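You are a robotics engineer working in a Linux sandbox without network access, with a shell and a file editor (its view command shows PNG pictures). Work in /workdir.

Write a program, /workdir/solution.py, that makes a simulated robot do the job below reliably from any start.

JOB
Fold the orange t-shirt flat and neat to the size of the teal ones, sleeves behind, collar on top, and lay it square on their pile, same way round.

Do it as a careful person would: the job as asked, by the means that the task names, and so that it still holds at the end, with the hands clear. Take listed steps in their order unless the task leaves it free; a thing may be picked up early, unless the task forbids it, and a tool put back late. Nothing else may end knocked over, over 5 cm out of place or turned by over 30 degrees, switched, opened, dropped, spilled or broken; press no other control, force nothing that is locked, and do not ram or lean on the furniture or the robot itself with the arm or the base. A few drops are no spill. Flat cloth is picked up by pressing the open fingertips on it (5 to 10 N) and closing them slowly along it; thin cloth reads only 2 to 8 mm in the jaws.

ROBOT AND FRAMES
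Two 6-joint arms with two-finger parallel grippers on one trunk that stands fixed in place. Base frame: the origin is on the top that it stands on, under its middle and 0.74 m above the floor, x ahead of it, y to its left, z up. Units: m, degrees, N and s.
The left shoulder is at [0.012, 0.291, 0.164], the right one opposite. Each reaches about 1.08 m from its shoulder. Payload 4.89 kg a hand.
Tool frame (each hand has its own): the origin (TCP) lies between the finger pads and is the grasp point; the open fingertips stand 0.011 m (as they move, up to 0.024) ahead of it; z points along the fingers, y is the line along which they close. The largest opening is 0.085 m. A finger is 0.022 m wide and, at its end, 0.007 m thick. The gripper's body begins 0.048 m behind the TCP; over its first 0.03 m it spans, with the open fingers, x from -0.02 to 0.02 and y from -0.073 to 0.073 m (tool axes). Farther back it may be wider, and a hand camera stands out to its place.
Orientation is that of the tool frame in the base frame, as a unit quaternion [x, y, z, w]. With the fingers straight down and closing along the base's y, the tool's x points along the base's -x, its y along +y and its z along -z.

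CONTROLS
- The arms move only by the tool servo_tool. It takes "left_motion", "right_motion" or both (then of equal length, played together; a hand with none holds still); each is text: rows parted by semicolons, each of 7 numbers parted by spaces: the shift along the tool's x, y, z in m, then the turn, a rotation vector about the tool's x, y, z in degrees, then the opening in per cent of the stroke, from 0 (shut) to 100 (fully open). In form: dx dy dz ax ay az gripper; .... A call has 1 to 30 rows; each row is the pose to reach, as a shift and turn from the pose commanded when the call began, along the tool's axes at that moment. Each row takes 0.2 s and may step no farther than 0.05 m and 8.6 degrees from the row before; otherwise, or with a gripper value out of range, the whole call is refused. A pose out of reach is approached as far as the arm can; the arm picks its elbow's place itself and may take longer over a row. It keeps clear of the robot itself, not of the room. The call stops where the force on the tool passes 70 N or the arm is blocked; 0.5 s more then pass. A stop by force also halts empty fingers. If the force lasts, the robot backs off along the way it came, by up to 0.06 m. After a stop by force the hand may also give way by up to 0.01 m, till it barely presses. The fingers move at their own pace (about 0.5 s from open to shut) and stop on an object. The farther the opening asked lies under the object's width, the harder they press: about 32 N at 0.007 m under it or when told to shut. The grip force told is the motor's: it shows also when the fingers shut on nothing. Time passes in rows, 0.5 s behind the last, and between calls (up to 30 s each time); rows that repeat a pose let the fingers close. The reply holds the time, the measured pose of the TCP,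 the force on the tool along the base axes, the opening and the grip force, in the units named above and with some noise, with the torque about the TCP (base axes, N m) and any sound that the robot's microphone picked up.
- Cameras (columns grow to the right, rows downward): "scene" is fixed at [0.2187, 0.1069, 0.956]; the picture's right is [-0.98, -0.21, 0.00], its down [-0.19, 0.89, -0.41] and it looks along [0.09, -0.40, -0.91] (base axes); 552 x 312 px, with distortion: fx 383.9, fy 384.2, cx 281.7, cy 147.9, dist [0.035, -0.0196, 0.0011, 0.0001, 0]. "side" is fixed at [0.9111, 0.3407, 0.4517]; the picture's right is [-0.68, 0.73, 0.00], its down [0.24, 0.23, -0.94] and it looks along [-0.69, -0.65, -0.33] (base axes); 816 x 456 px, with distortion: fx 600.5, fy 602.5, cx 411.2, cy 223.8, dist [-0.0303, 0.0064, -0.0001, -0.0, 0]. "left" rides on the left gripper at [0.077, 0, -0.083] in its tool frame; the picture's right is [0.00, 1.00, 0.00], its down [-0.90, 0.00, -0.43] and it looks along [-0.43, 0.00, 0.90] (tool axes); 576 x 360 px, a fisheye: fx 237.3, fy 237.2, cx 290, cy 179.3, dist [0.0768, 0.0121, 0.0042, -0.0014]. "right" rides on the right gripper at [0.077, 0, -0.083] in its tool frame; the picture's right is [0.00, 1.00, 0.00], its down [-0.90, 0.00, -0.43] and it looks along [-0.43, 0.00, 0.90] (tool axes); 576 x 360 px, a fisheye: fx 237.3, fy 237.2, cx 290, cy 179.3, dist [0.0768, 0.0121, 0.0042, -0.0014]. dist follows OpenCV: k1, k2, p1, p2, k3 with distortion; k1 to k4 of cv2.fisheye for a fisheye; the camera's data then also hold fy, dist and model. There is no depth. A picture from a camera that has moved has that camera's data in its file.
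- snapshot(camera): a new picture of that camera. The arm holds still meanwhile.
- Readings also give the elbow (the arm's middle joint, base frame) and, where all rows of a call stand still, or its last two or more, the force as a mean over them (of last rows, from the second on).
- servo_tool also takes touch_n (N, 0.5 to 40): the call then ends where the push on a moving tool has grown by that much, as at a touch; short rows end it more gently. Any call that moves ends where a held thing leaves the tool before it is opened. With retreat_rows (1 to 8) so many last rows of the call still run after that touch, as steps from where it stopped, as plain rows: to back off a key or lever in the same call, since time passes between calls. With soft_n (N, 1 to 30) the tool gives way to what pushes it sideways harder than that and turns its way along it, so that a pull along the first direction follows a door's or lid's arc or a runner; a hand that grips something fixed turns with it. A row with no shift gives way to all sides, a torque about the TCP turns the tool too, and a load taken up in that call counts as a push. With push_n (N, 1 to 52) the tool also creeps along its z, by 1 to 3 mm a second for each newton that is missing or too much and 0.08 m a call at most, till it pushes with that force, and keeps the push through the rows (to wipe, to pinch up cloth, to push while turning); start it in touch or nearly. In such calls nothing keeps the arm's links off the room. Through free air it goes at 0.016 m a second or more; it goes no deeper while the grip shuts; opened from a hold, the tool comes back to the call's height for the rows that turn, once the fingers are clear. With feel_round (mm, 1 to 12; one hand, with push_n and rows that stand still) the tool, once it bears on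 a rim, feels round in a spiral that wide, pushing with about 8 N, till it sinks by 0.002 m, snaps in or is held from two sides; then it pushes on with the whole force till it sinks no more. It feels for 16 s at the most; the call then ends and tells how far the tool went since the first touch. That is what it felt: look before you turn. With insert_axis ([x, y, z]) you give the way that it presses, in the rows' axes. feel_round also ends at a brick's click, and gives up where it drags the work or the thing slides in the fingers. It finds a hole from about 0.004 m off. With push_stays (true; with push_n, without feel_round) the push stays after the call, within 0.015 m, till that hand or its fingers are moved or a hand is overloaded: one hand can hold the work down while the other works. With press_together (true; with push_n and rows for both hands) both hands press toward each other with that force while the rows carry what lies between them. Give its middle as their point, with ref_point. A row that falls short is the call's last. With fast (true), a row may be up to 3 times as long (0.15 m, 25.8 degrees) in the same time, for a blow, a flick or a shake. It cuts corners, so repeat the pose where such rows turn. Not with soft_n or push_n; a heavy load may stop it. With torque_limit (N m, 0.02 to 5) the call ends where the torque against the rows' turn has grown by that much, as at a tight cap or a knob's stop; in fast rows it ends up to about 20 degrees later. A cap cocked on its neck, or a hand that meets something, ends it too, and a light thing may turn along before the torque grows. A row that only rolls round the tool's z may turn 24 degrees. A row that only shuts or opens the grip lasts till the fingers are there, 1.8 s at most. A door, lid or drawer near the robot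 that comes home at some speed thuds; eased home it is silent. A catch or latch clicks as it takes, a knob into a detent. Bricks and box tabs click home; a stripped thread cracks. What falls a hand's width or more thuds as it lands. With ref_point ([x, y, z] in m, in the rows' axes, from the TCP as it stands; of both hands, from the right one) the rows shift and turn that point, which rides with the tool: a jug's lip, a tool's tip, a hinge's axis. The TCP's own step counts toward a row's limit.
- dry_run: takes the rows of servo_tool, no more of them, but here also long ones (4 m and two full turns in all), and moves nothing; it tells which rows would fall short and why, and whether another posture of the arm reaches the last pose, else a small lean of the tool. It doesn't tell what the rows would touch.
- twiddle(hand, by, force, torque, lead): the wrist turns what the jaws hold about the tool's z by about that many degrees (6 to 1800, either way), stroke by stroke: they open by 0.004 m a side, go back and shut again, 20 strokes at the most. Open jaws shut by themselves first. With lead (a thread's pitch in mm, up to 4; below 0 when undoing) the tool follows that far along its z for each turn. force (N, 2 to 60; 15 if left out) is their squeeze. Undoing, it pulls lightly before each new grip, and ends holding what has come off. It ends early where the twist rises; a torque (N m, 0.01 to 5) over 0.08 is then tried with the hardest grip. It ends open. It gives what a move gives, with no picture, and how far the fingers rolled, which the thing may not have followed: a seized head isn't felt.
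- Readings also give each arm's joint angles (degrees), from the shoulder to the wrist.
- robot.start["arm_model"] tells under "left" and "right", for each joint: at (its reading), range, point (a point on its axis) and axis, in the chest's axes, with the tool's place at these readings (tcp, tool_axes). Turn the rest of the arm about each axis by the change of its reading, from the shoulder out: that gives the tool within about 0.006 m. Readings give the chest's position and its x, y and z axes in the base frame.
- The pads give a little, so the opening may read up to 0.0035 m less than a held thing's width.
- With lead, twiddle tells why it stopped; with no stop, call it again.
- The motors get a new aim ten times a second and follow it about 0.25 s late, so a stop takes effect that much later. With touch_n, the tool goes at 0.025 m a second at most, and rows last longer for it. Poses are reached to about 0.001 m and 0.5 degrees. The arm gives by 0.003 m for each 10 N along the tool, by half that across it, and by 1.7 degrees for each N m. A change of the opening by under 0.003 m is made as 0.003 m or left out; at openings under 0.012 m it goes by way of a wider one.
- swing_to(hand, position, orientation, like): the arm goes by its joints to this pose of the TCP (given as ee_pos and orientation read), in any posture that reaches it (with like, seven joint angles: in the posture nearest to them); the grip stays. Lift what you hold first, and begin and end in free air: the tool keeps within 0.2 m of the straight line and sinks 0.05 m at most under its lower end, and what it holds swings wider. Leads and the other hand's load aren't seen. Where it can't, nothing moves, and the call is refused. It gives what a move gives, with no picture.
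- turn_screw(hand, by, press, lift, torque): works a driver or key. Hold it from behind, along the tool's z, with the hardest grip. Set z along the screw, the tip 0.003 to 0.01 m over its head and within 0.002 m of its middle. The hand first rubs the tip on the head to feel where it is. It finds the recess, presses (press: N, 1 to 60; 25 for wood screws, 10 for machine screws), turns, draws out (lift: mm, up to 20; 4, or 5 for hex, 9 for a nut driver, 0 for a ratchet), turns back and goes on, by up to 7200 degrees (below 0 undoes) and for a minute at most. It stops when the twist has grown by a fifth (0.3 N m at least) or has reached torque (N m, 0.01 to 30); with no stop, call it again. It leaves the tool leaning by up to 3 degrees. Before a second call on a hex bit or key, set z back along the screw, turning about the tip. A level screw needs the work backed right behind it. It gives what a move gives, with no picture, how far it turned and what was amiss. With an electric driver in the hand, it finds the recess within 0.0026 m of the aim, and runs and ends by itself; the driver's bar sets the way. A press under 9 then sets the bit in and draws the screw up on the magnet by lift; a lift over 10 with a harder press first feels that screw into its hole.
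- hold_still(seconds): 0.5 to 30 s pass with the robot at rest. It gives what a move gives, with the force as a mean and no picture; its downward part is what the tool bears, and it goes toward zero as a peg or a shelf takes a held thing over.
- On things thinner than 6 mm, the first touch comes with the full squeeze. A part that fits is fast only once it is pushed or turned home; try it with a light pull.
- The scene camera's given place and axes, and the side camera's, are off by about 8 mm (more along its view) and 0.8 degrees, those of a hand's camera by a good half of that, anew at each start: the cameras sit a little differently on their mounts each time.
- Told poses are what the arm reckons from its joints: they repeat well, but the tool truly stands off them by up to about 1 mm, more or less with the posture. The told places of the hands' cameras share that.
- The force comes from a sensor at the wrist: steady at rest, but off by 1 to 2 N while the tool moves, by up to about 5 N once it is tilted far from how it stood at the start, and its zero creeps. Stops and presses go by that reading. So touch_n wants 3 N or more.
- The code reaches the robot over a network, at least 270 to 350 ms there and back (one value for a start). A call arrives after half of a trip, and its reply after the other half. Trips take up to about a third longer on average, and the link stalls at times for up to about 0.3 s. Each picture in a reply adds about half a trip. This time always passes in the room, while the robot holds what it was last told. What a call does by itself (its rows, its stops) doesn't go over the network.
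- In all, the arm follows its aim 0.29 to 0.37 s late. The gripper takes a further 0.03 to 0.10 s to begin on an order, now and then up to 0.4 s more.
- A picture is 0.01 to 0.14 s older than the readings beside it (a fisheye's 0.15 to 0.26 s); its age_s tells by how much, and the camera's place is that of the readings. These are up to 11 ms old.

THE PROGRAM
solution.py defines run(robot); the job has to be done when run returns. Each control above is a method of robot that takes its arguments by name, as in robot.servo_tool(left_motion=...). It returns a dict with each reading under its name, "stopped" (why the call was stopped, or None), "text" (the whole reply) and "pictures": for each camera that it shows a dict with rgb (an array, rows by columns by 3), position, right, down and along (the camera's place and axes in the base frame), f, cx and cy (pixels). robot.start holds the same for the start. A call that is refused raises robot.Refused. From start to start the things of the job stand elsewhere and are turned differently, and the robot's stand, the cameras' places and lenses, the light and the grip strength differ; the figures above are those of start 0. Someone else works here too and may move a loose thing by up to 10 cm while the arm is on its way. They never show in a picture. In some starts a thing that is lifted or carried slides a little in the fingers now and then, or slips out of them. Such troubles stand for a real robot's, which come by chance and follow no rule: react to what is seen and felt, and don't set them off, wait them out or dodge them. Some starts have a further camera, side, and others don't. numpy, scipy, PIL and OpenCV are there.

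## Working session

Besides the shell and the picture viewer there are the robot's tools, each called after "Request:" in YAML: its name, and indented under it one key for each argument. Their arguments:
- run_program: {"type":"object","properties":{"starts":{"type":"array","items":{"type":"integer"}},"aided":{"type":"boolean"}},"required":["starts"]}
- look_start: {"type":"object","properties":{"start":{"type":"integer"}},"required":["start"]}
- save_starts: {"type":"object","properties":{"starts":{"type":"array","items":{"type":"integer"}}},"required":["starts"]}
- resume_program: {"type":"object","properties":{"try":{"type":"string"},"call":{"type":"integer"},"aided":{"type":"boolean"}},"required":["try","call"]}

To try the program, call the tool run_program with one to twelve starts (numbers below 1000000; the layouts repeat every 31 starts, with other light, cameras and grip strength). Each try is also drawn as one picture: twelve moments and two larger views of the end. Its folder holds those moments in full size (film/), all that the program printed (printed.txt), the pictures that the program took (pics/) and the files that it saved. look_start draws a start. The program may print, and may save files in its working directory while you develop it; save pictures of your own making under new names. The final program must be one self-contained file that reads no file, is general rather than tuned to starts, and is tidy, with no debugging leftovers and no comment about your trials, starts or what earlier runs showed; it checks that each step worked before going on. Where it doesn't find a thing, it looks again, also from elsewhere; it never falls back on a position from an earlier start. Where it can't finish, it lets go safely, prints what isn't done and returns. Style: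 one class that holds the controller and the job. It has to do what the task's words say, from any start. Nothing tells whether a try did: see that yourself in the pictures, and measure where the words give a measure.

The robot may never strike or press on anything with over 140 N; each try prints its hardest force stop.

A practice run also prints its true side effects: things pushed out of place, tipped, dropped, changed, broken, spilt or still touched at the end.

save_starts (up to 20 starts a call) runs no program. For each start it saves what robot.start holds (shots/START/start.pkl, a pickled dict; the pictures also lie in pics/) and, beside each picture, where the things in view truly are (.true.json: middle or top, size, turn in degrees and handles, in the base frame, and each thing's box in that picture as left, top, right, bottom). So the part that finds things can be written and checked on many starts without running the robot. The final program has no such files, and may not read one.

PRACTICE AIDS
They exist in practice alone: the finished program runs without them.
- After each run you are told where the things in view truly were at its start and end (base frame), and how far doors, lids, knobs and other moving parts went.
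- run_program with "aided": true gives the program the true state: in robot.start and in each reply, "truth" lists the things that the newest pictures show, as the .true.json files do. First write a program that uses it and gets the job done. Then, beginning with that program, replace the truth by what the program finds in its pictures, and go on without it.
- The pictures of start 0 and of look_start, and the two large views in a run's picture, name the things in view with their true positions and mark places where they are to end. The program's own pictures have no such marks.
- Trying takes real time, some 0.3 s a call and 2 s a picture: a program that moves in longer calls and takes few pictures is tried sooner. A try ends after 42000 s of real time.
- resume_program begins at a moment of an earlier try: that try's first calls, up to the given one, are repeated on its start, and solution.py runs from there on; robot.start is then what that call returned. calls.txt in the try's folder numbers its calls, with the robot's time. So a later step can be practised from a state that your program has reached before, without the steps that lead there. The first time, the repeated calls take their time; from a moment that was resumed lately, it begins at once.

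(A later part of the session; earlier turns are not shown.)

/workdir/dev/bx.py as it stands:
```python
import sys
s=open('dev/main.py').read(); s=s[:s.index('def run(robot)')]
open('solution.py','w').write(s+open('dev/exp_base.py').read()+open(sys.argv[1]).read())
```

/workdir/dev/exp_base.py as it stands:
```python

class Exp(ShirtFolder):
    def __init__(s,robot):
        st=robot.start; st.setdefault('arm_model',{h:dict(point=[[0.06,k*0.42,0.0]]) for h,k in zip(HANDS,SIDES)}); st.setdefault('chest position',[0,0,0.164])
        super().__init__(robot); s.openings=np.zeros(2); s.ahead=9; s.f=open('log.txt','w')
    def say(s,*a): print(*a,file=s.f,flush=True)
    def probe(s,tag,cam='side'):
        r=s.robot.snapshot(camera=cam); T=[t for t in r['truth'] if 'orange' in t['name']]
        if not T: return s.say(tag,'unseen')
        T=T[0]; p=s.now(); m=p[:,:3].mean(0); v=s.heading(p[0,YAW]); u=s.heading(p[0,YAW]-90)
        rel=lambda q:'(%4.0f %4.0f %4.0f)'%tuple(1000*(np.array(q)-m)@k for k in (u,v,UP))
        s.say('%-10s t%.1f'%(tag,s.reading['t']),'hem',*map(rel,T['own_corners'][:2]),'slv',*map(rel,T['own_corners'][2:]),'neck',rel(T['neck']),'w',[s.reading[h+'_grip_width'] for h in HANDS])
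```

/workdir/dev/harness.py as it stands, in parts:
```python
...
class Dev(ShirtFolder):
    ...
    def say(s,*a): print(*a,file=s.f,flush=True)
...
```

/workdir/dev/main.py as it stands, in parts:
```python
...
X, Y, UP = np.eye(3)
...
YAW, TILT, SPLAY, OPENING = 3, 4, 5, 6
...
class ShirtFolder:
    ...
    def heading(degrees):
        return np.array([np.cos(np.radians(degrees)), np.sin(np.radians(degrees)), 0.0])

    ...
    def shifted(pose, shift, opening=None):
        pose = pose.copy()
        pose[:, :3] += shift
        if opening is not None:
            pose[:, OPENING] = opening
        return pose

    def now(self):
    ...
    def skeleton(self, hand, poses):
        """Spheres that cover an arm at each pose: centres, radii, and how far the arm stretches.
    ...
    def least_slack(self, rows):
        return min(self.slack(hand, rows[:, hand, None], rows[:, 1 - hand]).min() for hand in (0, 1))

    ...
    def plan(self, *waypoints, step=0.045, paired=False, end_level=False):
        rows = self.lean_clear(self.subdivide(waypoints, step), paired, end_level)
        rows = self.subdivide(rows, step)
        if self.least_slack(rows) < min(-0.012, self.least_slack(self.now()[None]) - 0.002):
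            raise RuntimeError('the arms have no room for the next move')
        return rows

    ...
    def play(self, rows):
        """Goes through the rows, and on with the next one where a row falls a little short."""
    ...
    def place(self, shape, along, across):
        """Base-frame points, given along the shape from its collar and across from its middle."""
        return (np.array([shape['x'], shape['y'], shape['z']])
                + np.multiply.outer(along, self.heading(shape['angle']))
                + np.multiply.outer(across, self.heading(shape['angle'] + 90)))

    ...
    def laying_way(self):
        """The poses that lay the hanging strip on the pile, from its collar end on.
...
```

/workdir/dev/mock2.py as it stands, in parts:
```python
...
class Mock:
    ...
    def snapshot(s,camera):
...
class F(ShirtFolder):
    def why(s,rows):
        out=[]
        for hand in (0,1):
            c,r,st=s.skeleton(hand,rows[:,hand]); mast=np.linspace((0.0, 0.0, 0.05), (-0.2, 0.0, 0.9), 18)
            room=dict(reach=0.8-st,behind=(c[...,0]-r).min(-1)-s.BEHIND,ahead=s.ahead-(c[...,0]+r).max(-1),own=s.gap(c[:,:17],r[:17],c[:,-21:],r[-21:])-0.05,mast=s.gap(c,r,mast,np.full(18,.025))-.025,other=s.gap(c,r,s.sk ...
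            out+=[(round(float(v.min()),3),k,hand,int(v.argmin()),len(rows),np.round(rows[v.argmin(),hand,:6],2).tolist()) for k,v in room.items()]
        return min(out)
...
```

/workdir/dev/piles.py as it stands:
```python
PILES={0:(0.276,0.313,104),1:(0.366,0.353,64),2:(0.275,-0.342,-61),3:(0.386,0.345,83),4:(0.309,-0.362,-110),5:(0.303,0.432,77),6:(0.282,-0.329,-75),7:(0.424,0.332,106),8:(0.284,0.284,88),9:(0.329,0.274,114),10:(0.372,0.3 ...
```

Request:
run_program:
  starts: [62000,63290,64556,65818,67085,68358,69637,70909,72181,73447,74712,75987]
  aided: true

```text
start 62000: the program ran to its end; ended at 102 s after 50 calls; force stops 0; side effects: none; picture: runs/018_start62000/film.png
truly, at the start (base frame, m): orange t-shirt middle [0.293, -0.129, 0.002], its own corners (two of the hem, then the upper outer ends) [[0.388, 0.14, 0.002], [0.068, 0.047, 0.002], [0.082, -0.309, 0.003], [0.567, -0.169, 0.003]], the middle of its top edge [0.349, -0.324, 0.002], 100% lying open; folded teal t-shirt middle [0.276, 0.313, 0.031], turned 104.0 degrees; folded teal t-shirt middle [0.274, 0.315, 0.01], turned 101.0 degrees
truly, at the end (base frame, m): orange t-shirt middle [0.293, 0.317, 0.059], its own corners (two of the hem, then the upper outer ends) [[0.218, 0.252, 0.043], [0.228, 0.339, 0.065], [0.245, 0.271, 0.071], [0.238, 0.319, 0.047]], the middle of its top edge [0.192, 0.303, 0.047], 27% lying open; folded teal t-shirt middle [0.276, 0.313, 0.031], turned 104.0 degrees; folded teal t-shirt middle [0.274, 0.315, 0.01], turned 101.0 degrees
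The shirt lies folded on the pile.

start 63290: the program ran to its end; ended at 104 s after 50 calls; force stops 0; side effects: none; picture: runs/018_start63290/film.png
truly, at the start (base frame, m): orange t-shirt middle [0.234, -0.113, 0.002], its own corners (two of the hem, then the upper outer ends) [[0.414, 0.108, 0.002], [0.082, 0.128, 0.002], [-0.025, -0.212, 0.003], [0.478, -0.243, 0.003]], the middle of its top edge [0.221, -0.315, 0.002], 100% lying open
truly, at the end (base frame, m): orange t-shirt middle [0.281, 0.321, 0.057], its own corners (two of the hem, then the upper outer ends) [[0.195, 0.287, 0.043], [0.203, 0.349, 0.05], [0.229, 0.279, 0.066], [0.228, 0.346, 0.055]], the middle of its top edge [0.174, 0.327, 0.043], 27% lying open; folded teal t-shirt middle [0.269, 0.324, 0.031], turned 91.0 degrees; folded teal t-shirt middle [0.27, 0.333, 0.01], turned 88.0 degrees
The shirt lies folded on the pile.

start 64556: the program ran to its end; ended at 109 s after 51 calls; force stops 0; side effects: none; picture: runs/018_start64556/film.png
truly, at the start (base frame, m): orange t-shirt middle [0.319, -0.108, 0.002], its own corners (two of the hem, then the upper outer ends) [[0.499, 0.113, 0.002], [0.166, 0.133, 0.002], [0.06, -0.208, 0.003], [0.564, -0.237, 0.003]], the middle of its top edge [0.307, -0.311, 0.002], 100% lying open
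truly, at the end (base frame, m): orange t-shirt middle [0.296, 0.31, 0.057], its own corners (two of the hem, then the upper outer ends) [[0.188, 0.312, 0.045], [0.236, 0.377, 0.058], [0.231, 0.316, 0.067], [0.255, 0.324, 0.068]], the middle of its top edge [0.195, 0.36, 0.057], 28% lying open; folded teal t-shirt middle [0.29, 0.316, 0.031], turned 62.0 degrees; folded teal t-shirt middle [0.296, 0.318, 0.01], turned 59.0 degrees
The shirt lies folded on the pile.

start 65818: the program ran to its end; ended at 112 s after 53 calls; force stops 0; side effects: none; picture: runs/018_start65818/film.png
truly, at the start (base frame, m): orange t-shirt middle [0.322, 0.004, 0.002], its own corners (two of the hem, then the upper outer ends) [[0.497, 0.229, 0.002], [0.164, 0.242, 0.002], [0.065, -0.1, 0.002], [0.568, -0.118, 0.002]], the middle of its top edge [0.314, -0.199, 0.002], 100% lying open; folded teal t-shirt middle [0.303, 0.432, 0.031], turned 77.0 degrees; folded teal t-shirt middle [0.307, 0.442, 0.01], turned 74.0 degrees
truly, at the end (base frame, m): orange t-shirt middle [0.314, 0.428, 0.059], its own corners (two of the hem, then the upper outer ends) [[0.243, 0.428, 0.052], [0.252, 0.484, 0.049], [0.247, 0.396, 0.073], [0.247, 0.392, 0.072]], the middle of its top edge [0.21, 0.466, 0.043], 27% lying open; folded teal t-shirt middle [0.304, 0.432, 0.031], turned 77.0 degrees; folded teal t-shirt middle [0.307, 0.442, 0.01], turned 74.0 degrees
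The shirt lies folded on the pile.

start 67085: the program ran to its end; ended at 114 s after 51 calls; force stops 0; side effects: none; picture: runs/018_start67085/film.png
truly, at the start (base frame, m): orange t-shirt middle [0.23, -0.081, 0.002], its own corners (two of the hem, then the upper outer ends) [[0.44, 0.112, 0.002], [0.114, 0.179, 0.002], [-0.041, -0.142, 0.003], [0.453, -0.244, 0.003]], the middle of its top edge [0.189, -0.28, 0.002], 100% lying open; folded teal t-shirt middle [0.366, 0.353, 0.031], turned 64.0 degrees; folded teal t-shirt middle [0.373, 0.355, 0.01], turned 61.0 degrees
truly, at the end (base frame, m): orange t-shirt middle [0.377, 0.349, 0.057], its own corners (two of the hem, then the upper outer ends) [[0.273, 0.351, 0.048], [0.319, 0.395, 0.056], [0.307, 0.332, 0.07], [0.354, 0.401, 0.057]], the middle of its top edge [0.285, 0.407, 0.043], 28% lying open; folded teal t-shirt middle [0.366, 0.353, 0.031], turned 64.0 degrees; folded teal t-shirt middle [0.373, 0.355, 0.01], turned 61.0 degrees
The shirt lies folded on the pile.

start 68358: the program ran to its end; ended at 104 s after 50 calls; force stops 0; side effects: none; picture: runs/018_start68358/film.png
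truly, at the start (base frame, m): orange t-shirt middle [0.264, -0.083, 0.002], its own corners (two of the hem, then the upper outer ends) [[0.459, 0.125, 0.002], [0.129, 0.168, 0.002], [-0.001, -0.164, 0.003], [0.499, -0.23, 0.003]], the middle of its top edge [0.238, -0.284, 0.002], 100% lying open; folded teal t-shirt middle [0.386, 0.345, 0.031], turned 83.0 degrees; folded teal t-shirt middle [0.389, 0.36, 0.01], turned 80.0 degrees
truly, at the end (base frame, m): orange t-shirt middle [0.399, 0.347, 0.059], its own corners (two of the hem, then the upper outer ends) [[0.325, 0.335, 0.043], [0.327, 0.402, 0.054], [0.332, 0.328, 0.069], [0.367, 0.38, 0.046]], the middle of its top edge [0.287, 0.357, 0.043], 28% lying open; folded teal t-shirt middle [0.386, 0.345, 0.031], turned 83.0 degrees; folded teal t-shirt middle [0.389, 0.36, 0.01], turned 80.0 degrees
The shirt lies folded on the pile.

start 69637: the program ran to its end; ended at 100 s after 50 calls; force stops 0; side effects: none; picture: runs/018_start69637/film.png
truly, at the start (base frame, m): orange t-shirt middle [0.233, -0.059, 0.002], its own corners (two of the hem, then the upper outer ends) [[0.405, 0.168, 0.002], [0.073, 0.177, 0.002], [-0.022, -0.167, 0.003], [0.482, -0.18, 0.003]], the middle of its top edge [0.228, -0.262, 0.002], 100% lying open; folded teal t-shirt middle [0.346, 0.378, 0.031], turned 79.0 degrees; folded teal t-shirt middle [0.349, 0.39, 0.01], turned 76.0 degrees
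truly, at the end (base frame, m): orange t-shirt middle [0.356, 0.378, 0.057], its own corners (two of the hem, then the upper outer ends) [[0.271, 0.373, 0.057], [0.269, 0.425, 0.052], [0.285, 0.34, 0.07], [0.323, 0.377, 0.052]], the middle of its top edge [0.247, 0.401, 0.046], 27% lying open; folded teal t-shirt middle [0.346, 0.378, 0.031], turned 79.0 degrees; folded teal t-shirt middle [0.349, 0.39, 0.01], turned 76.0 degrees
The shirt lies folded on the pile.

start 70909: the program ran to its end; ended at 105 s after 50 calls; force stops 0; side effects: none; picture: runs/018_start70909/film.png
truly, at the start (base frame, m): orange t-shirt middle [0.233, -0.099, 0.002], its own corners (two of the hem, then the upper outer ends) [[0.433, 0.104, 0.002], [0.104, 0.155, 0.002], [-0.034, -0.173, 0.003], [0.465, -0.251, 0.003]], the middle of its top edge [0.202, -0.299, 0.002], 100% lying open; folded teal t-shirt middle [0.356, 0.303, 0.031], turned 80.0 degrees; folded teal t-shirt middle [0.36, 0.316, 0.01], turned 77.0 degrees
truly, at the end (base frame, m): orange t-shirt middle [0.364, 0.306, 0.057], its own corners (two of the hem, then the upper outer ends) [[0.261, 0.295, 0.051], [0.295, 0.348, 0.049], [0.302, 0.27, 0.064], [0.331, 0.325, 0.046]], the middle of its top edge [0.257, 0.326, 0.043], 27% lying open; folded teal t-shirt middle [0.356, 0.303, 0.031], turned 80.0 degrees; folded teal t-shirt middle [0.36, 0.316, 0.01], turned 77.0 degrees
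The shirt lies folded on the pile.

start 72181: the program ran to its end; ended at 111 s after 50 calls; force stops 0; side effects: none; picture: runs/018_start72181/film.png
truly, at the start (base frame, m): orange t-shirt middle [0.248, -0.065, 0.002], its own corners (two of the hem, then the upper outer ends) [[0.386, 0.184, 0.002], [0.055, 0.145, 0.002], [0.011, -0.208, 0.003], [0.512, -0.149, 0.003]], the middle of its top edge [0.271, -0.266, 0.002], 100% lying open; folded teal t-shirt middle [0.406, 0.34, 0.031], turned 76.0 degrees; folded teal t-shirt middle [0.411, 0.35, 0.01], turned 73.0 degrees
truly, at the end (base frame, m): orange t-shirt middle [0.417, 0.337, 0.058], its own corners (two of the hem, then the upper outer ends) [[0.312, 0.334, 0.044], [0.358, 0.386, 0.058], [0.348, 0.311, 0.061], [0.381, 0.364, 0.055]], the middle of its top edge [0.315, 0.367, 0.043], 26% lying open; folded teal t-shirt middle [0.406, 0.34, 0.031], turned 76.0 degrees; folded teal t-shirt middle [0.411, 0.35, 0.01], turned 73.0 degrees
The shirt lies folded on the pile.

start 73447: the program ran to its end; ended at 100 s after 50 calls; force stops 0; side effects: none; picture: runs/018_start73447/film.png
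truly, at the start (base frame, m): orange t-shirt middle [0.272, -0.075, 0.002], its own corners (two of the hem, then the upper outer ends) [[0.444, 0.152, 0.002], [0.111, 0.161, 0.002], [0.017, -0.183, 0.003], [0.521, -0.196, 0.003]], the middle of its top edge [0.267, -0.278, 0.002], 100% lying open; folded teal t-shirt middle [0.283, 0.284, 0.031], turned 88.0 degrees
truly, at the end (base frame, m): orange t-shirt middle [0.293, 0.285, 0.058], its own corners (two of the hem, then the upper outer ends) [[0.195, 0.237, 0.043], [0.219, 0.324, 0.052], [0.227, 0.247, 0.065], [0.253, 0.286, 0.053]], the middle of its top edge [0.185, 0.293, 0.043], 27% lying open; folded teal t-shirt middle [0.283, 0.284, 0.031], turned 88.0 degrees; folded teal t-shirt middle [0.285, 0.295, 0.01], turned 86.0 degrees
The shirt lies folded on the pile.

start 74712: the program ran to its end; ended at 111 s after 50 calls; force stops 0; side effects: none; picture: runs/018_start74712/film.png
truly, at the start (base frame, m): orange t-shirt middle [0.271, 0.061, 0.002], its own corners (two of the hem, then the upper outer ends) [[0.094, -0.162, 0.002], [0.427, -0.178, 0.002], [0.529, 0.164, 0.003], [0.025, 0.186, 0.002]], the middle of its top edge [0.281, 0.264, 0.002], 100% lying open; folded teal t-shirt middle [0.275, -0.342, 0.031], turned -61.0 degrees; folded teal t-shirt middle [0.278, -0.353, 0.01], turned -64.0 degrees
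truly, at the end (base frame, m): orange t-shirt middle [0.253, -0.351, 0.055], its own corners (two of the hem, then the upper outer ends) [[0.303, -0.286, 0.051], [0.331, -0.335, 0.05], [0.268, -0.309, 0.048], [0.323, -0.371, 0.056]], the middle of its top edge [0.363, -0.287, 0.043], 30% lying open; folded teal t-shirt middle [0.275, -0.342, 0.031], turned -61.0 degrees; folded teal t-shirt middle [0.278, -0.353, 0.01], turned -64.0 degrees
The shirt lies folded on the pile.

start 75987: the program ran to its end; ended at 107 s after 50 calls; force stops 0; side effects: none; picture: runs/018_start75987/film.png
truly, at the start (base frame, m): orange t-shirt middle [0.23, 0.081, 0.002], its own corners (two of the hem, then the upper outer ends) [[0.077, -0.16, 0.002], [0.409, -0.14, 0.002], [0.475, 0.21, 0.003], [-0.029, 0.181, 0.003]], the middle of its top edge [0.218, 0.284, 0.002], 100% lying open; folded teal t-shirt middle [0.282, -0.329, 0.031], turned -75.0 degrees; folded teal t-shirt middle [0.284, -0.331, 0.01], turned -78.0 degrees
truly, at the end (base frame, m): orange t-shirt middle [0.264, -0.336, 0.054], its own corners (two of the hem, then the upper outer ends) [[0.328, -0.283, 0.046], [0.348, -0.328, 0.049], [0.294, -0.278, 0.052], [0.338, -0.364, 0.059]], the middle of its top edge [0.386, -0.309, 0.043], 29% lying open; folded teal t-shirt middle [0.282, -0.329, 0.031], turned -75.0 degrees; folded teal t-shirt middle [0.284, -0.331, 0.01], turned -78.0 degrees
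The shirt lies folded on the pile.
```

```bash
cd /workdir; python3 dev/meas.py 018; S=$(ls -d runs/018_* | sed 's/.*start//' | sort -n); python3 dev/st.py 018 $S | sed 's/far flap.*| hem/hem/; s/| fold.*hemsep/hemsep/'; grep -h OVERHANG runs/018_*/log.txt | tr '\n' ' '
```

```text
 62000 L0  u -119 105 v -105 105 size 221x211 an -3 W 180 200 206 fill 86 z83 neck 84 -11  GATHER:(4,16),SIDE_BEND:0.002
 63290 L19 u -114 116 v  -97 104 size 230x201 an  0 W 178 189 200 fill 89 z80 neck 95 -5  GATHER:(0,18)
 64556 L14 u -116 111 v -104  96 size 227x200 an  0 W 176 185 199 fill 87 z90 neck 105 6  GATHER:(6,16)
 65818 L5  u -117 106 v -109  81 size 223x190 an -1 W 167 181 186 fill 89 z84 neck 99 -12  GATHER:(4,14),SIDE_BEND:-0.002
 67085 L1  u -116 111 v -101  99 size 226x200 an -0 W 175 191 197 fill 86 z83 neck 96 -13  GATHER:(11,11)
 68358 L3  u -110 114 v  -96  88 size 224x184 an  0 W 177 183 182 fill 93 z82 neck 100 0  SIDE_BEND:0.002,FIRST:15
 69637 L11 u -109 114 v  -95  92 size 223x187 an  0 W 166 172 183 fill 87 z81 neck 102 -4  SIDE_BEND:-0.002
 70909 L12 u -104 120 v -107  82 size 222x189 an -1 W 165 175 188 fill 89 z79 neck 101 -5  GATHER:(10,18),SIDE_BEND:0.002
 72181 L13 u -115 107 v  -97  91 size 222x188 an  0 W 168 182 185 fill 85 z82 neck 95 -4  GRIP:0.04,SPLAYS:(-2,31)
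 73447 L8  u -116 115 v -106 100 size 231x206 an  0 W 174 193 204 fill 86 z81 neck 98 -6  GATHER:(6,14),REST:0.6
 74712 L2  u -125 120 v  -91  99 size 245x190 an  0 W 175 183 189 fill 90 z83 neck 104 5  GATHER:(7,7)
 75987 L6  u -125 117 v  -95  90 size 242x185 an  0 W 168 177 181 fill 89 z76 neck 106 -8  GATHER:(5,9),SIDE_BEND:-0.002
mean [-116.  113. -100.   94.  228.  194.   -0.  172.  184.  192.   88.]
62000 hem w 171 flaps n/f  62  69 top  94  80 sleeve n/f 143 147 z  26 hemsep  82 z 0.083
63290 hem w 177 flaps n/f  65  67 top  88  80 sleeve n/f 133 150 z  22 hemsep  62 z 0.08
64556 hem w 171 flaps n/f  68  67 top  98  85 sleeve n/f 139  66 z  27 hemsep  80 z 0.09
65818 hem w 169 flaps n/f  67  70 top  76  86 sleeve n/f 144  22 z  25 hemsep  57 z 0.084
67085 hem w 174 flaps n/f  69  69 top  79  83 sleeve n/f 146 142 z  23 hemsep  60 z 0.083
68358 hem w 172 flaps n/f  63  70 top  87  87 sleeve n/f 132 152 z  27 hemsep  66 z 0.082
69637 hem w 170 flaps n/f  69  66 top  73  89 sleeve n/f 147 148 z  25 hemsep  50 z 0.081
70909 hem w 171 flaps n/f  67  69 top  88  79 sleeve n/f 122 158 z  24 hemsep  58 z 0.079
72181 hem w 169 flaps n/f  66  70 top  79  80 sleeve n/f 131 156 z  25 hemsep  62 z 0.082
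73447 hem w 174 flaps n/f  68  71 top  87  80 sleeve n/f 131 148 z  22 hemsep  88 z 0.081
74712 hem w 173 flaps n/f  59  71 top  79  90 sleeve n/f 142 147 z  24 hemsep  56 z 0.083
75987 hem w 167 flaps n/f  68  70 top  77  89 sleeve n/f 128 152 z  24 hemsep  49 z 0.076
OVERHANG [-18.   6.  12.  13.] OVERHANG [-6.  3. 12.  5.] OVERHANG [-4.  4.  5.  9.] OVERHANG [-6.  3.  1.  6.] OVERHANG [-3.  5.  6.  8.] OVERHANG [-1.  4.  0.  3.] OVERHANG [2. 4. 1. 7.] OVERHANG [-1.  2. -3. 11.] OVERHANG [-4.  5.  4.  4.] OVERHANG [-3.  1.  7. 11.] OVERHANG [ 2. 19.  4. -0.] OVERHANG [ 6. 19. -0.  4.] 
```

View /workdir/dev/a.png

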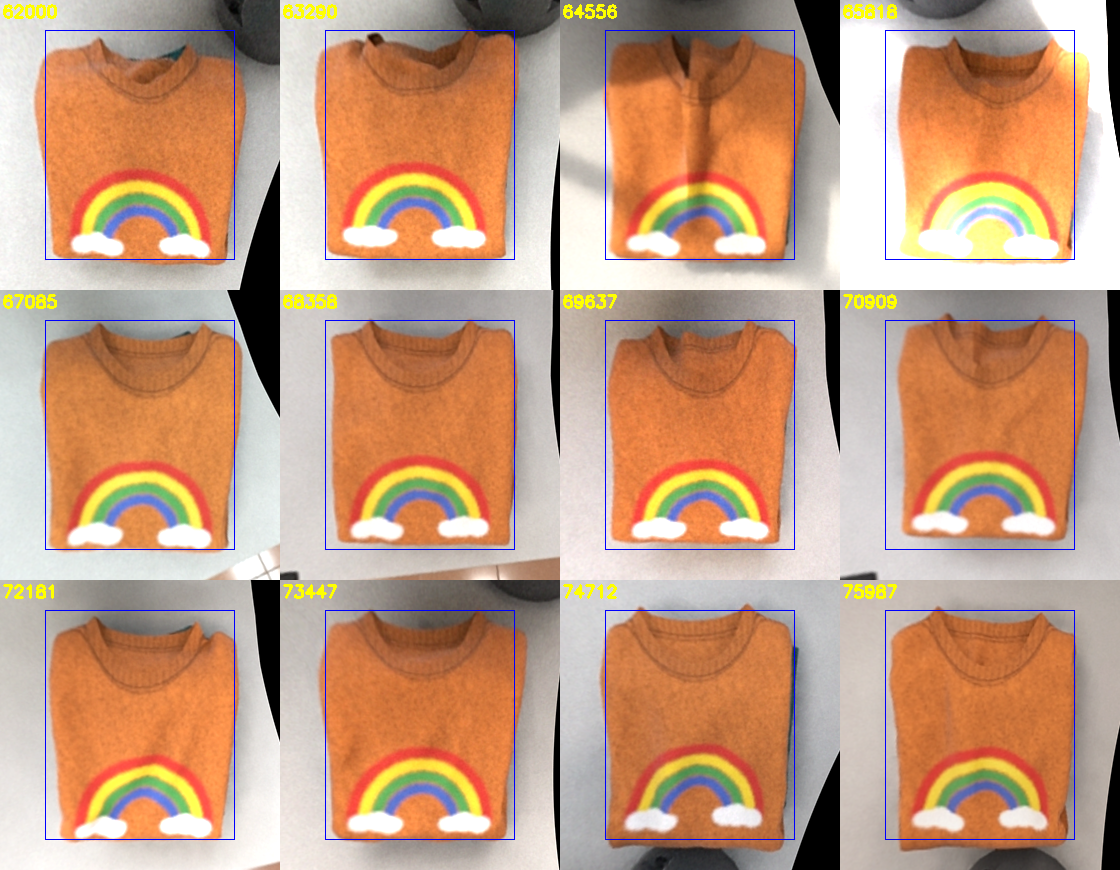

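```bash
cd /workdir; cat > dev/hub.py <<'E'
import sys; sys.path.insert(0,'dev')
from mock2 import *
from piles import PILES
for n in PILES:
    m=Mock(n)
    if m.rev: continue
    f=ShirtFolder(m); f.pile=m.pile; f.ahead=np.inf; out=[]; f.GATHER=(5,11)
    near=int(f.pile['y']<0); u=f.heading(f.pile['angle']); v=np.cross(UP,u)
    for first in (0,10,20,30,40,50):
        f.FIRST=first; W=f.laying_way(); c,r,_=f.skeleton(near,W[1][near,None]); c=c[0,:17]-f.place(f.pile,0.,0.); r=r[:17]
        dv=(np.abs(c@v)-0.095).clip(0); ok=(dv<r)&(c[:,2]<0.25); front=(c@u-np.sqrt((r*r-dv*dv).clip(0)))[ok]
        out.append('%4.0f/%3.0f'%(1000*front.min() if ok.any() else 999,1000*f.least_slack(np.array(W[:2]))))
    print('%2d'%n,*out,f.why(np.array(W[:2]))[:3] if hasattr(f,'why') else '')
E
python3 dev/hub.py
```

```text
 0  -45/-107  -20/-109  -11/-80   -6/-42   -3/ -4   -1/ -2 
 1   21/ -8   64/  4   86/ 16   95/ 16  102/ 16  107/ 16 
 3   67/-35   82/ -5   93/ 16  101/ 16  108/ 16  112/ 16 
 5  -94/-63  -77/-42  -33/-25   -4/-14   15/ -8   21/ -6 
 7  156/-41  156/  2  156/ 16  156/ 16  156/ 16  156/ 16 
 8  -15/-127    7/-108   18/-70   25/-25   29/ 16   32/ 16 
 9   86/-122   70/-87   61/-49   55/ -9   50/ 16   46/ 16 
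10  106/-91  100/-51   96/ -9   93/ 16   91/ 16   90/ 16 
11  -16/-10    9/ -8   33/ 15   53/ 16   60/ 16   66/ 16 
12   54/-73   69/-39   80/  4   87/ 16   92/ 16   96/ 16 
13   87/-14  108/ 16  125/ 16  131/ 16  136/ 16  140/ 16 
14  -70/-40  -50/-64  -25/-43   -2/ -6   15/ 16   22/ 16 
15  -52/-60  -18/-36   -2/-22    7/  8   12/ 16   16/ 16 
16   49/-75   54/-45   57/ -9   59/ 16   60/ 16   61/ 16 
17  -68/-37  -47/-31  -19/-19    9/ 12   20/ 16   27/ 16 
18   86/ 11   98/ 16  107/ 16  112/ 16  117/ 16  120/ 14 
19  -94/-89  -54/-77  -32/-69  -19/-36  -11/  3   -6/  8 
```

```bash
cd /workdir; head -18 runs/018_start65818/calls.txt | tr '\n' ';'; echo; grep -E " pinch | fold_far_side | carry |SHIRT (open|plus)|TRUE" runs/018_start65818/log.txt | head -11 | cut -c1-420; ls runs/018_start65818/pics/*side.png runs/018_start64556/pics/*side.png; for r in 016 017 018; do S=$(ls -d runs/${r}_* | sed 's/.*start//' | sort -n); for n in $S; do python3 - $r $n <<'E'
import sys,re,ast,numpy as np
L=open(f'runs/{sys.argv[1]}_start{sys.argv[2]}/log.txt').read().split('\n')
i=[k for k,l in enumerate(L) if l.startswith('SHIRT') and 'side folded' in l[:30]][0]; T=ast.literal_eval(L[i+1][5:]); c=np.array(T['corners']); oc=np.array(T['own_corners'])
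print('L%d:%.0f'%(int(sys.argv[2])%31,1000*(c[:,0].max()-oc[2:,0].max())),end=' ')
E
done; echo; done
```

```text
1 0.2 s snapshot;2 0.7 s snapshot;3 4.6 s servo_tool;4 4.9 s snapshot;5 5.4 s snapshot;6 8.4 s servo_tool;7 8.7 s snapshot;8 9.1 s snapshot;9 12.9 s servo_tool;10 13.2 s snapshot;11 13.7 s snapshot;12 16.9 s servo_tool;13 17.2 s snapshot;14 17.6 s snapshot;15 19.7 s servo_tool;16 29.3 s servo_tool;17 34.7 s servo_tool;18 36.7 s servo_tool;
SHIRT open {'x': 0.319, 'y': -0.211, 'angle': 267.811, 'scale': 1.003, 'plus_hem': 1.0, 'plus_top': 1.0, 'minus_hem': 1.0, 'minus_top': 1.0, 'length': 0.448, 'z': 0.004} neck [ 0.32  -0.197]
TRUE {'name': 'orange t-shirt', 'centre': [0.322, 0.004, 0.002], 'corners': [[0.065, -0.1, 0.002], [0.568, -0.118, 0.002], [0.497, 0.229, 0.002], [0.164, 0.242, 0.002]], 'top_z': 0.009, 'own_corners': [[0.497, 0.229, 0.002], [0.164, 0.242, 0.002], [0.065, -0.1, 0.002], [0.568, -0.118, 0.002]], 'lies_open': 1.0, 'neck': [0.314, -0.199, 0.002]}
  t16.9 pinch [[0.426, 0.213, 0.108, 87.569, 0.245, -0.076], [0.412, -0.175, 0.11, -91.945, -0.08, 0.082]] w [0.0853, 0.0853] F [[0.2, 0.5, 0.9], [-0.1, 0.0, 0.0]]
SHIRT open {'x': 0.315, 'y': -0.212, 'angle': 267.921, 'scale': 0.997, 'plus_hem': 1.0, 'plus_top': 1.0, 'minus_hem': 1.0, 'minus_top': 1.0, 'length': 0.446, 'z': 0.004} neck [ 0.315 -0.198]
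TRUE {'name': 'orange t-shirt', 'centre': [0.322, 0.004, 0.002], 'corners': [[0.065, -0.1, 0.002], [0.568, -0.118, 0.002], [0.497, 0.229, 0.002], [0.164, 0.242, 0.002]], 'top_z': 0.009, 'own_corners': [[0.497, 0.229, 0.002], [0.164, 0.242, 0.002], [0.065, -0.1, 0.002], [0.568, -0.118, 0.002]], 'lies_open': 1.0, 'neck': [0.314, -0.199, 0.002]}
  t19.7 pinch [[0.421, 0.211, 0.03, 88.218, -0.409, 0.237], [0.407, -0.175, 0.028, -92.269, -0.003, -0.162]] w [0.0384, 0.038] F [[-0.2, 0.7, 0.4], [-0.1, 0.1, 0.3]]
  t29.3 pinch [[0.422, 0.21, 0.027, 88.217, -0.244, 0.077], [0.408, -0.175, 0.026, -92.269, -0.0, 0.0]] w [0.0056, 0.0044] F [[0.8, -0.9, 6.0], [-0.8, 1.0, 7.5]]
  t34.7 carry [[0.485, 0.21, 0.028, 89.975, 26.913, -0.244], [0.484, -0.175, 0.027, -89.777, 27.149, -0.113]] w [0.0036, 0.0044] F [[-0.4, -1.0, 2.9], [-0.8, 0.6, 0.5]]
SHIRT plus side folded {'x': 0.392, 'y': -0.215, 'angle': -90.546, 'scale': 0.997, 'plus_hem': 0.091, 'plus_top': 0.094, 'minus_hem': 1.0, 'minus_top': 1.0, 'length': 0.446, 'z': 0.006} neck [ 0.392 -0.201]
TRUE {'name': 'orange t-shirt', 'centre': [0.363, 0.001, 0.004], 'corners': [[0.234, 0.234, 0.011], [0.142, -0.11, 0.004], [0.48, -0.19, 0.008], [0.488, 0.228, 0.01]], 'top_z': 0.02, 'own_corners': [[0.422, 0.231, 0.002], [0.234, 0.234, 0.011], [0.142, -0.11, 0.004], [0.334, -0.115, 0.001]], 'lies_open': 0.78, 'neck': [0.391, -0.2, 0.002]}
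  t41.4 pinch [[0.305, 0.213, 0.11, 89.595, 0.243, 0.082], [0.305, -0.175, 0.109, -90.648, -0.081, -0.081]] w [0.0853, 0.0853] F [[0.4, 0.4, 0.9], [-0.3, 0.1, -0.3]]
runs/018_start64556/pics/000_side.png
runs/018_start64556/pics/063_side.png
runs/018_start65818/pics/000_side.png
runs/018_start65818/pics/065_side.png
L0:154 L5:143 L8:142 L14:144 L1:128 L3:142 L7:137 L9:142 L11:145 L12:138 L2:151 L4:151 
L0:145 L19:144 L15:143 L14:141 L5:139 L17:116 L6:138 L4:148 L18:124 L16:140 L10:137 L13:126 
L0:146 L19:140 L14:150 L5:154 L1:142 L3:134 L11:131 L12:133 L13:152 L8:133 L2:144 L6:142 
```

```bash
cd /workdir; sed -n 19,30p runs/018_start65818/calls.txt | tr '\n' ';'; echo; grep -E "^  t" runs/018_start65818/log.txt | sed -n 8,15p | cut -c1-170; cat > dev/x2.py <<'E'
def run(robot):
    s=Exp(robot); held=s.now(); far=X; width=0.181; leaning=held.copy(); leaning[:,TILT]=(-45,-20)
    def probe(tag):
        r=robot.snapshot(camera='side'); T=[t for t in r['truth'] if 'orange' in t['name']][0]; o=held[1,:3]*[1,1,0]
        f=lambda q:'(%4.0f %4.0f %4.0f)'%tuple(1000*(np.array(q)-o))
        s.say(tag,'hand',f(s.now()[1,:3]),'hem',*map(f,T['own_corners'][:2]),'slv',*map(f,T['own_corners'][2:]))
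    W=[s.shifted(held,0.025*far+0.035*UP),s.shifted(leaning,width*far+(width-0.01)*UP),s.shifted(leaning,(width-0.015)*far+(width-0.01)*UP),s.shifted(leaning,0.09*far+np.outer((0.05,0.088),UP)),s.shifted(leaning,0.018*far+0.008*UP),s.shifted(leaning,0.003*far+0.004*UP)]
    rows=s.plan(*W,step=0.03); probe('start')
    for k in range(0,len(rows),2): s.play(rows[k:k+2]); probe(k)
E
python3 dev/bx.py dev/x2.py
```

```text
19 38.5 s servo_tool;20 38.8 s snapshot;21 39.3 s snapshot;22 41.4 s servo_tool;23 41.7 s snapshot;24 42.2 s snapshot;25 44.2 s servo_tool;26 52.8 s servo_tool;27 59.3 s servo_tool;28 61.6 s servo_tool;29 64.1 s servo_tool;30 64.4 s snapshot;
  t36.7 release [[0.504, 0.211, 0.089, 90.042, 26.815, -0.177], [0.504, -0.175, 0.09, -89.777, 27.149, -0.113]] w [0.0184, 0.0184] F [[-0.2, -0.9, 0.7], [0.1, 0.1, -0.3]]
  t38.5 look_along [[0.37, 0.21, 0.2, 90.081, 0.0, 0.162], [0.37, -0.175, 0.2, -90.162, -0.162, -0.162]] w [0.0853, 0.0853] F [[0.3, 0.0, 0.1], [-0.2, 0.2, -0.4]]
  t41.4 pinch [[0.305, 0.213, 0.11, 89.595, 0.243, 0.082], [0.305, -0.175, 0.109, -90.648, -0.081, -0.081]] w [0.0853, 0.0853] F [[0.4, 0.4, 0.9], [-0.3, 0.1, -0.3]]
  t44.2 pinch [[0.306, 0.212, 0.029, 89.189, -0.24, -0.407], [0.305, -0.174, 0.029, -90.648, 0.001, 0.162]] w [0.0384, 0.0384] F [[0.0, 0.8, 1.3], [-0.4, 0.2, 0.5]]
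  t52.8 pinch [[0.307, 0.212, 0.027, 89.351, -0.241, -0.407], [0.306, -0.174, 0.026, -90.649, -0.079, 0.406]] w [0.004, 0.0044] F [[-0.2, -0.6, 10.5], [-1.0, 1.5, 9.4]]
  t59.3 carry [[0.309, 0.212, 0.028, 89.226, -44.922, -16.332], [0.309, -0.174, 0.028, -90.424, -19.87, 0.074]] w [0.0036, 0.0044] F [[1.0, -0.2, -0.2], [0.9, 1.1, 0.8]]
  t61.6 release [[0.289, 0.212, 0.091, 89.187, -44.811, -16.248], [0.288, -0.175, 0.091, -90.454, -19.87, 0.244]] w [0.0184, 0.0184] F [[1.1, 0.7, 0.0], [0.0, 0.4, -0.7]]
  t64.1 look_along [[0.371, 0.213, 0.201, 90.162, -0.081, 0.243], [0.37, -0.174, 0.2, -90.162, 0.081, 0.081]] w [0.0848, 0.0853] F [[-0.7, 0.5, -0.6], [-0.4, 0.1, -0.4]]
```

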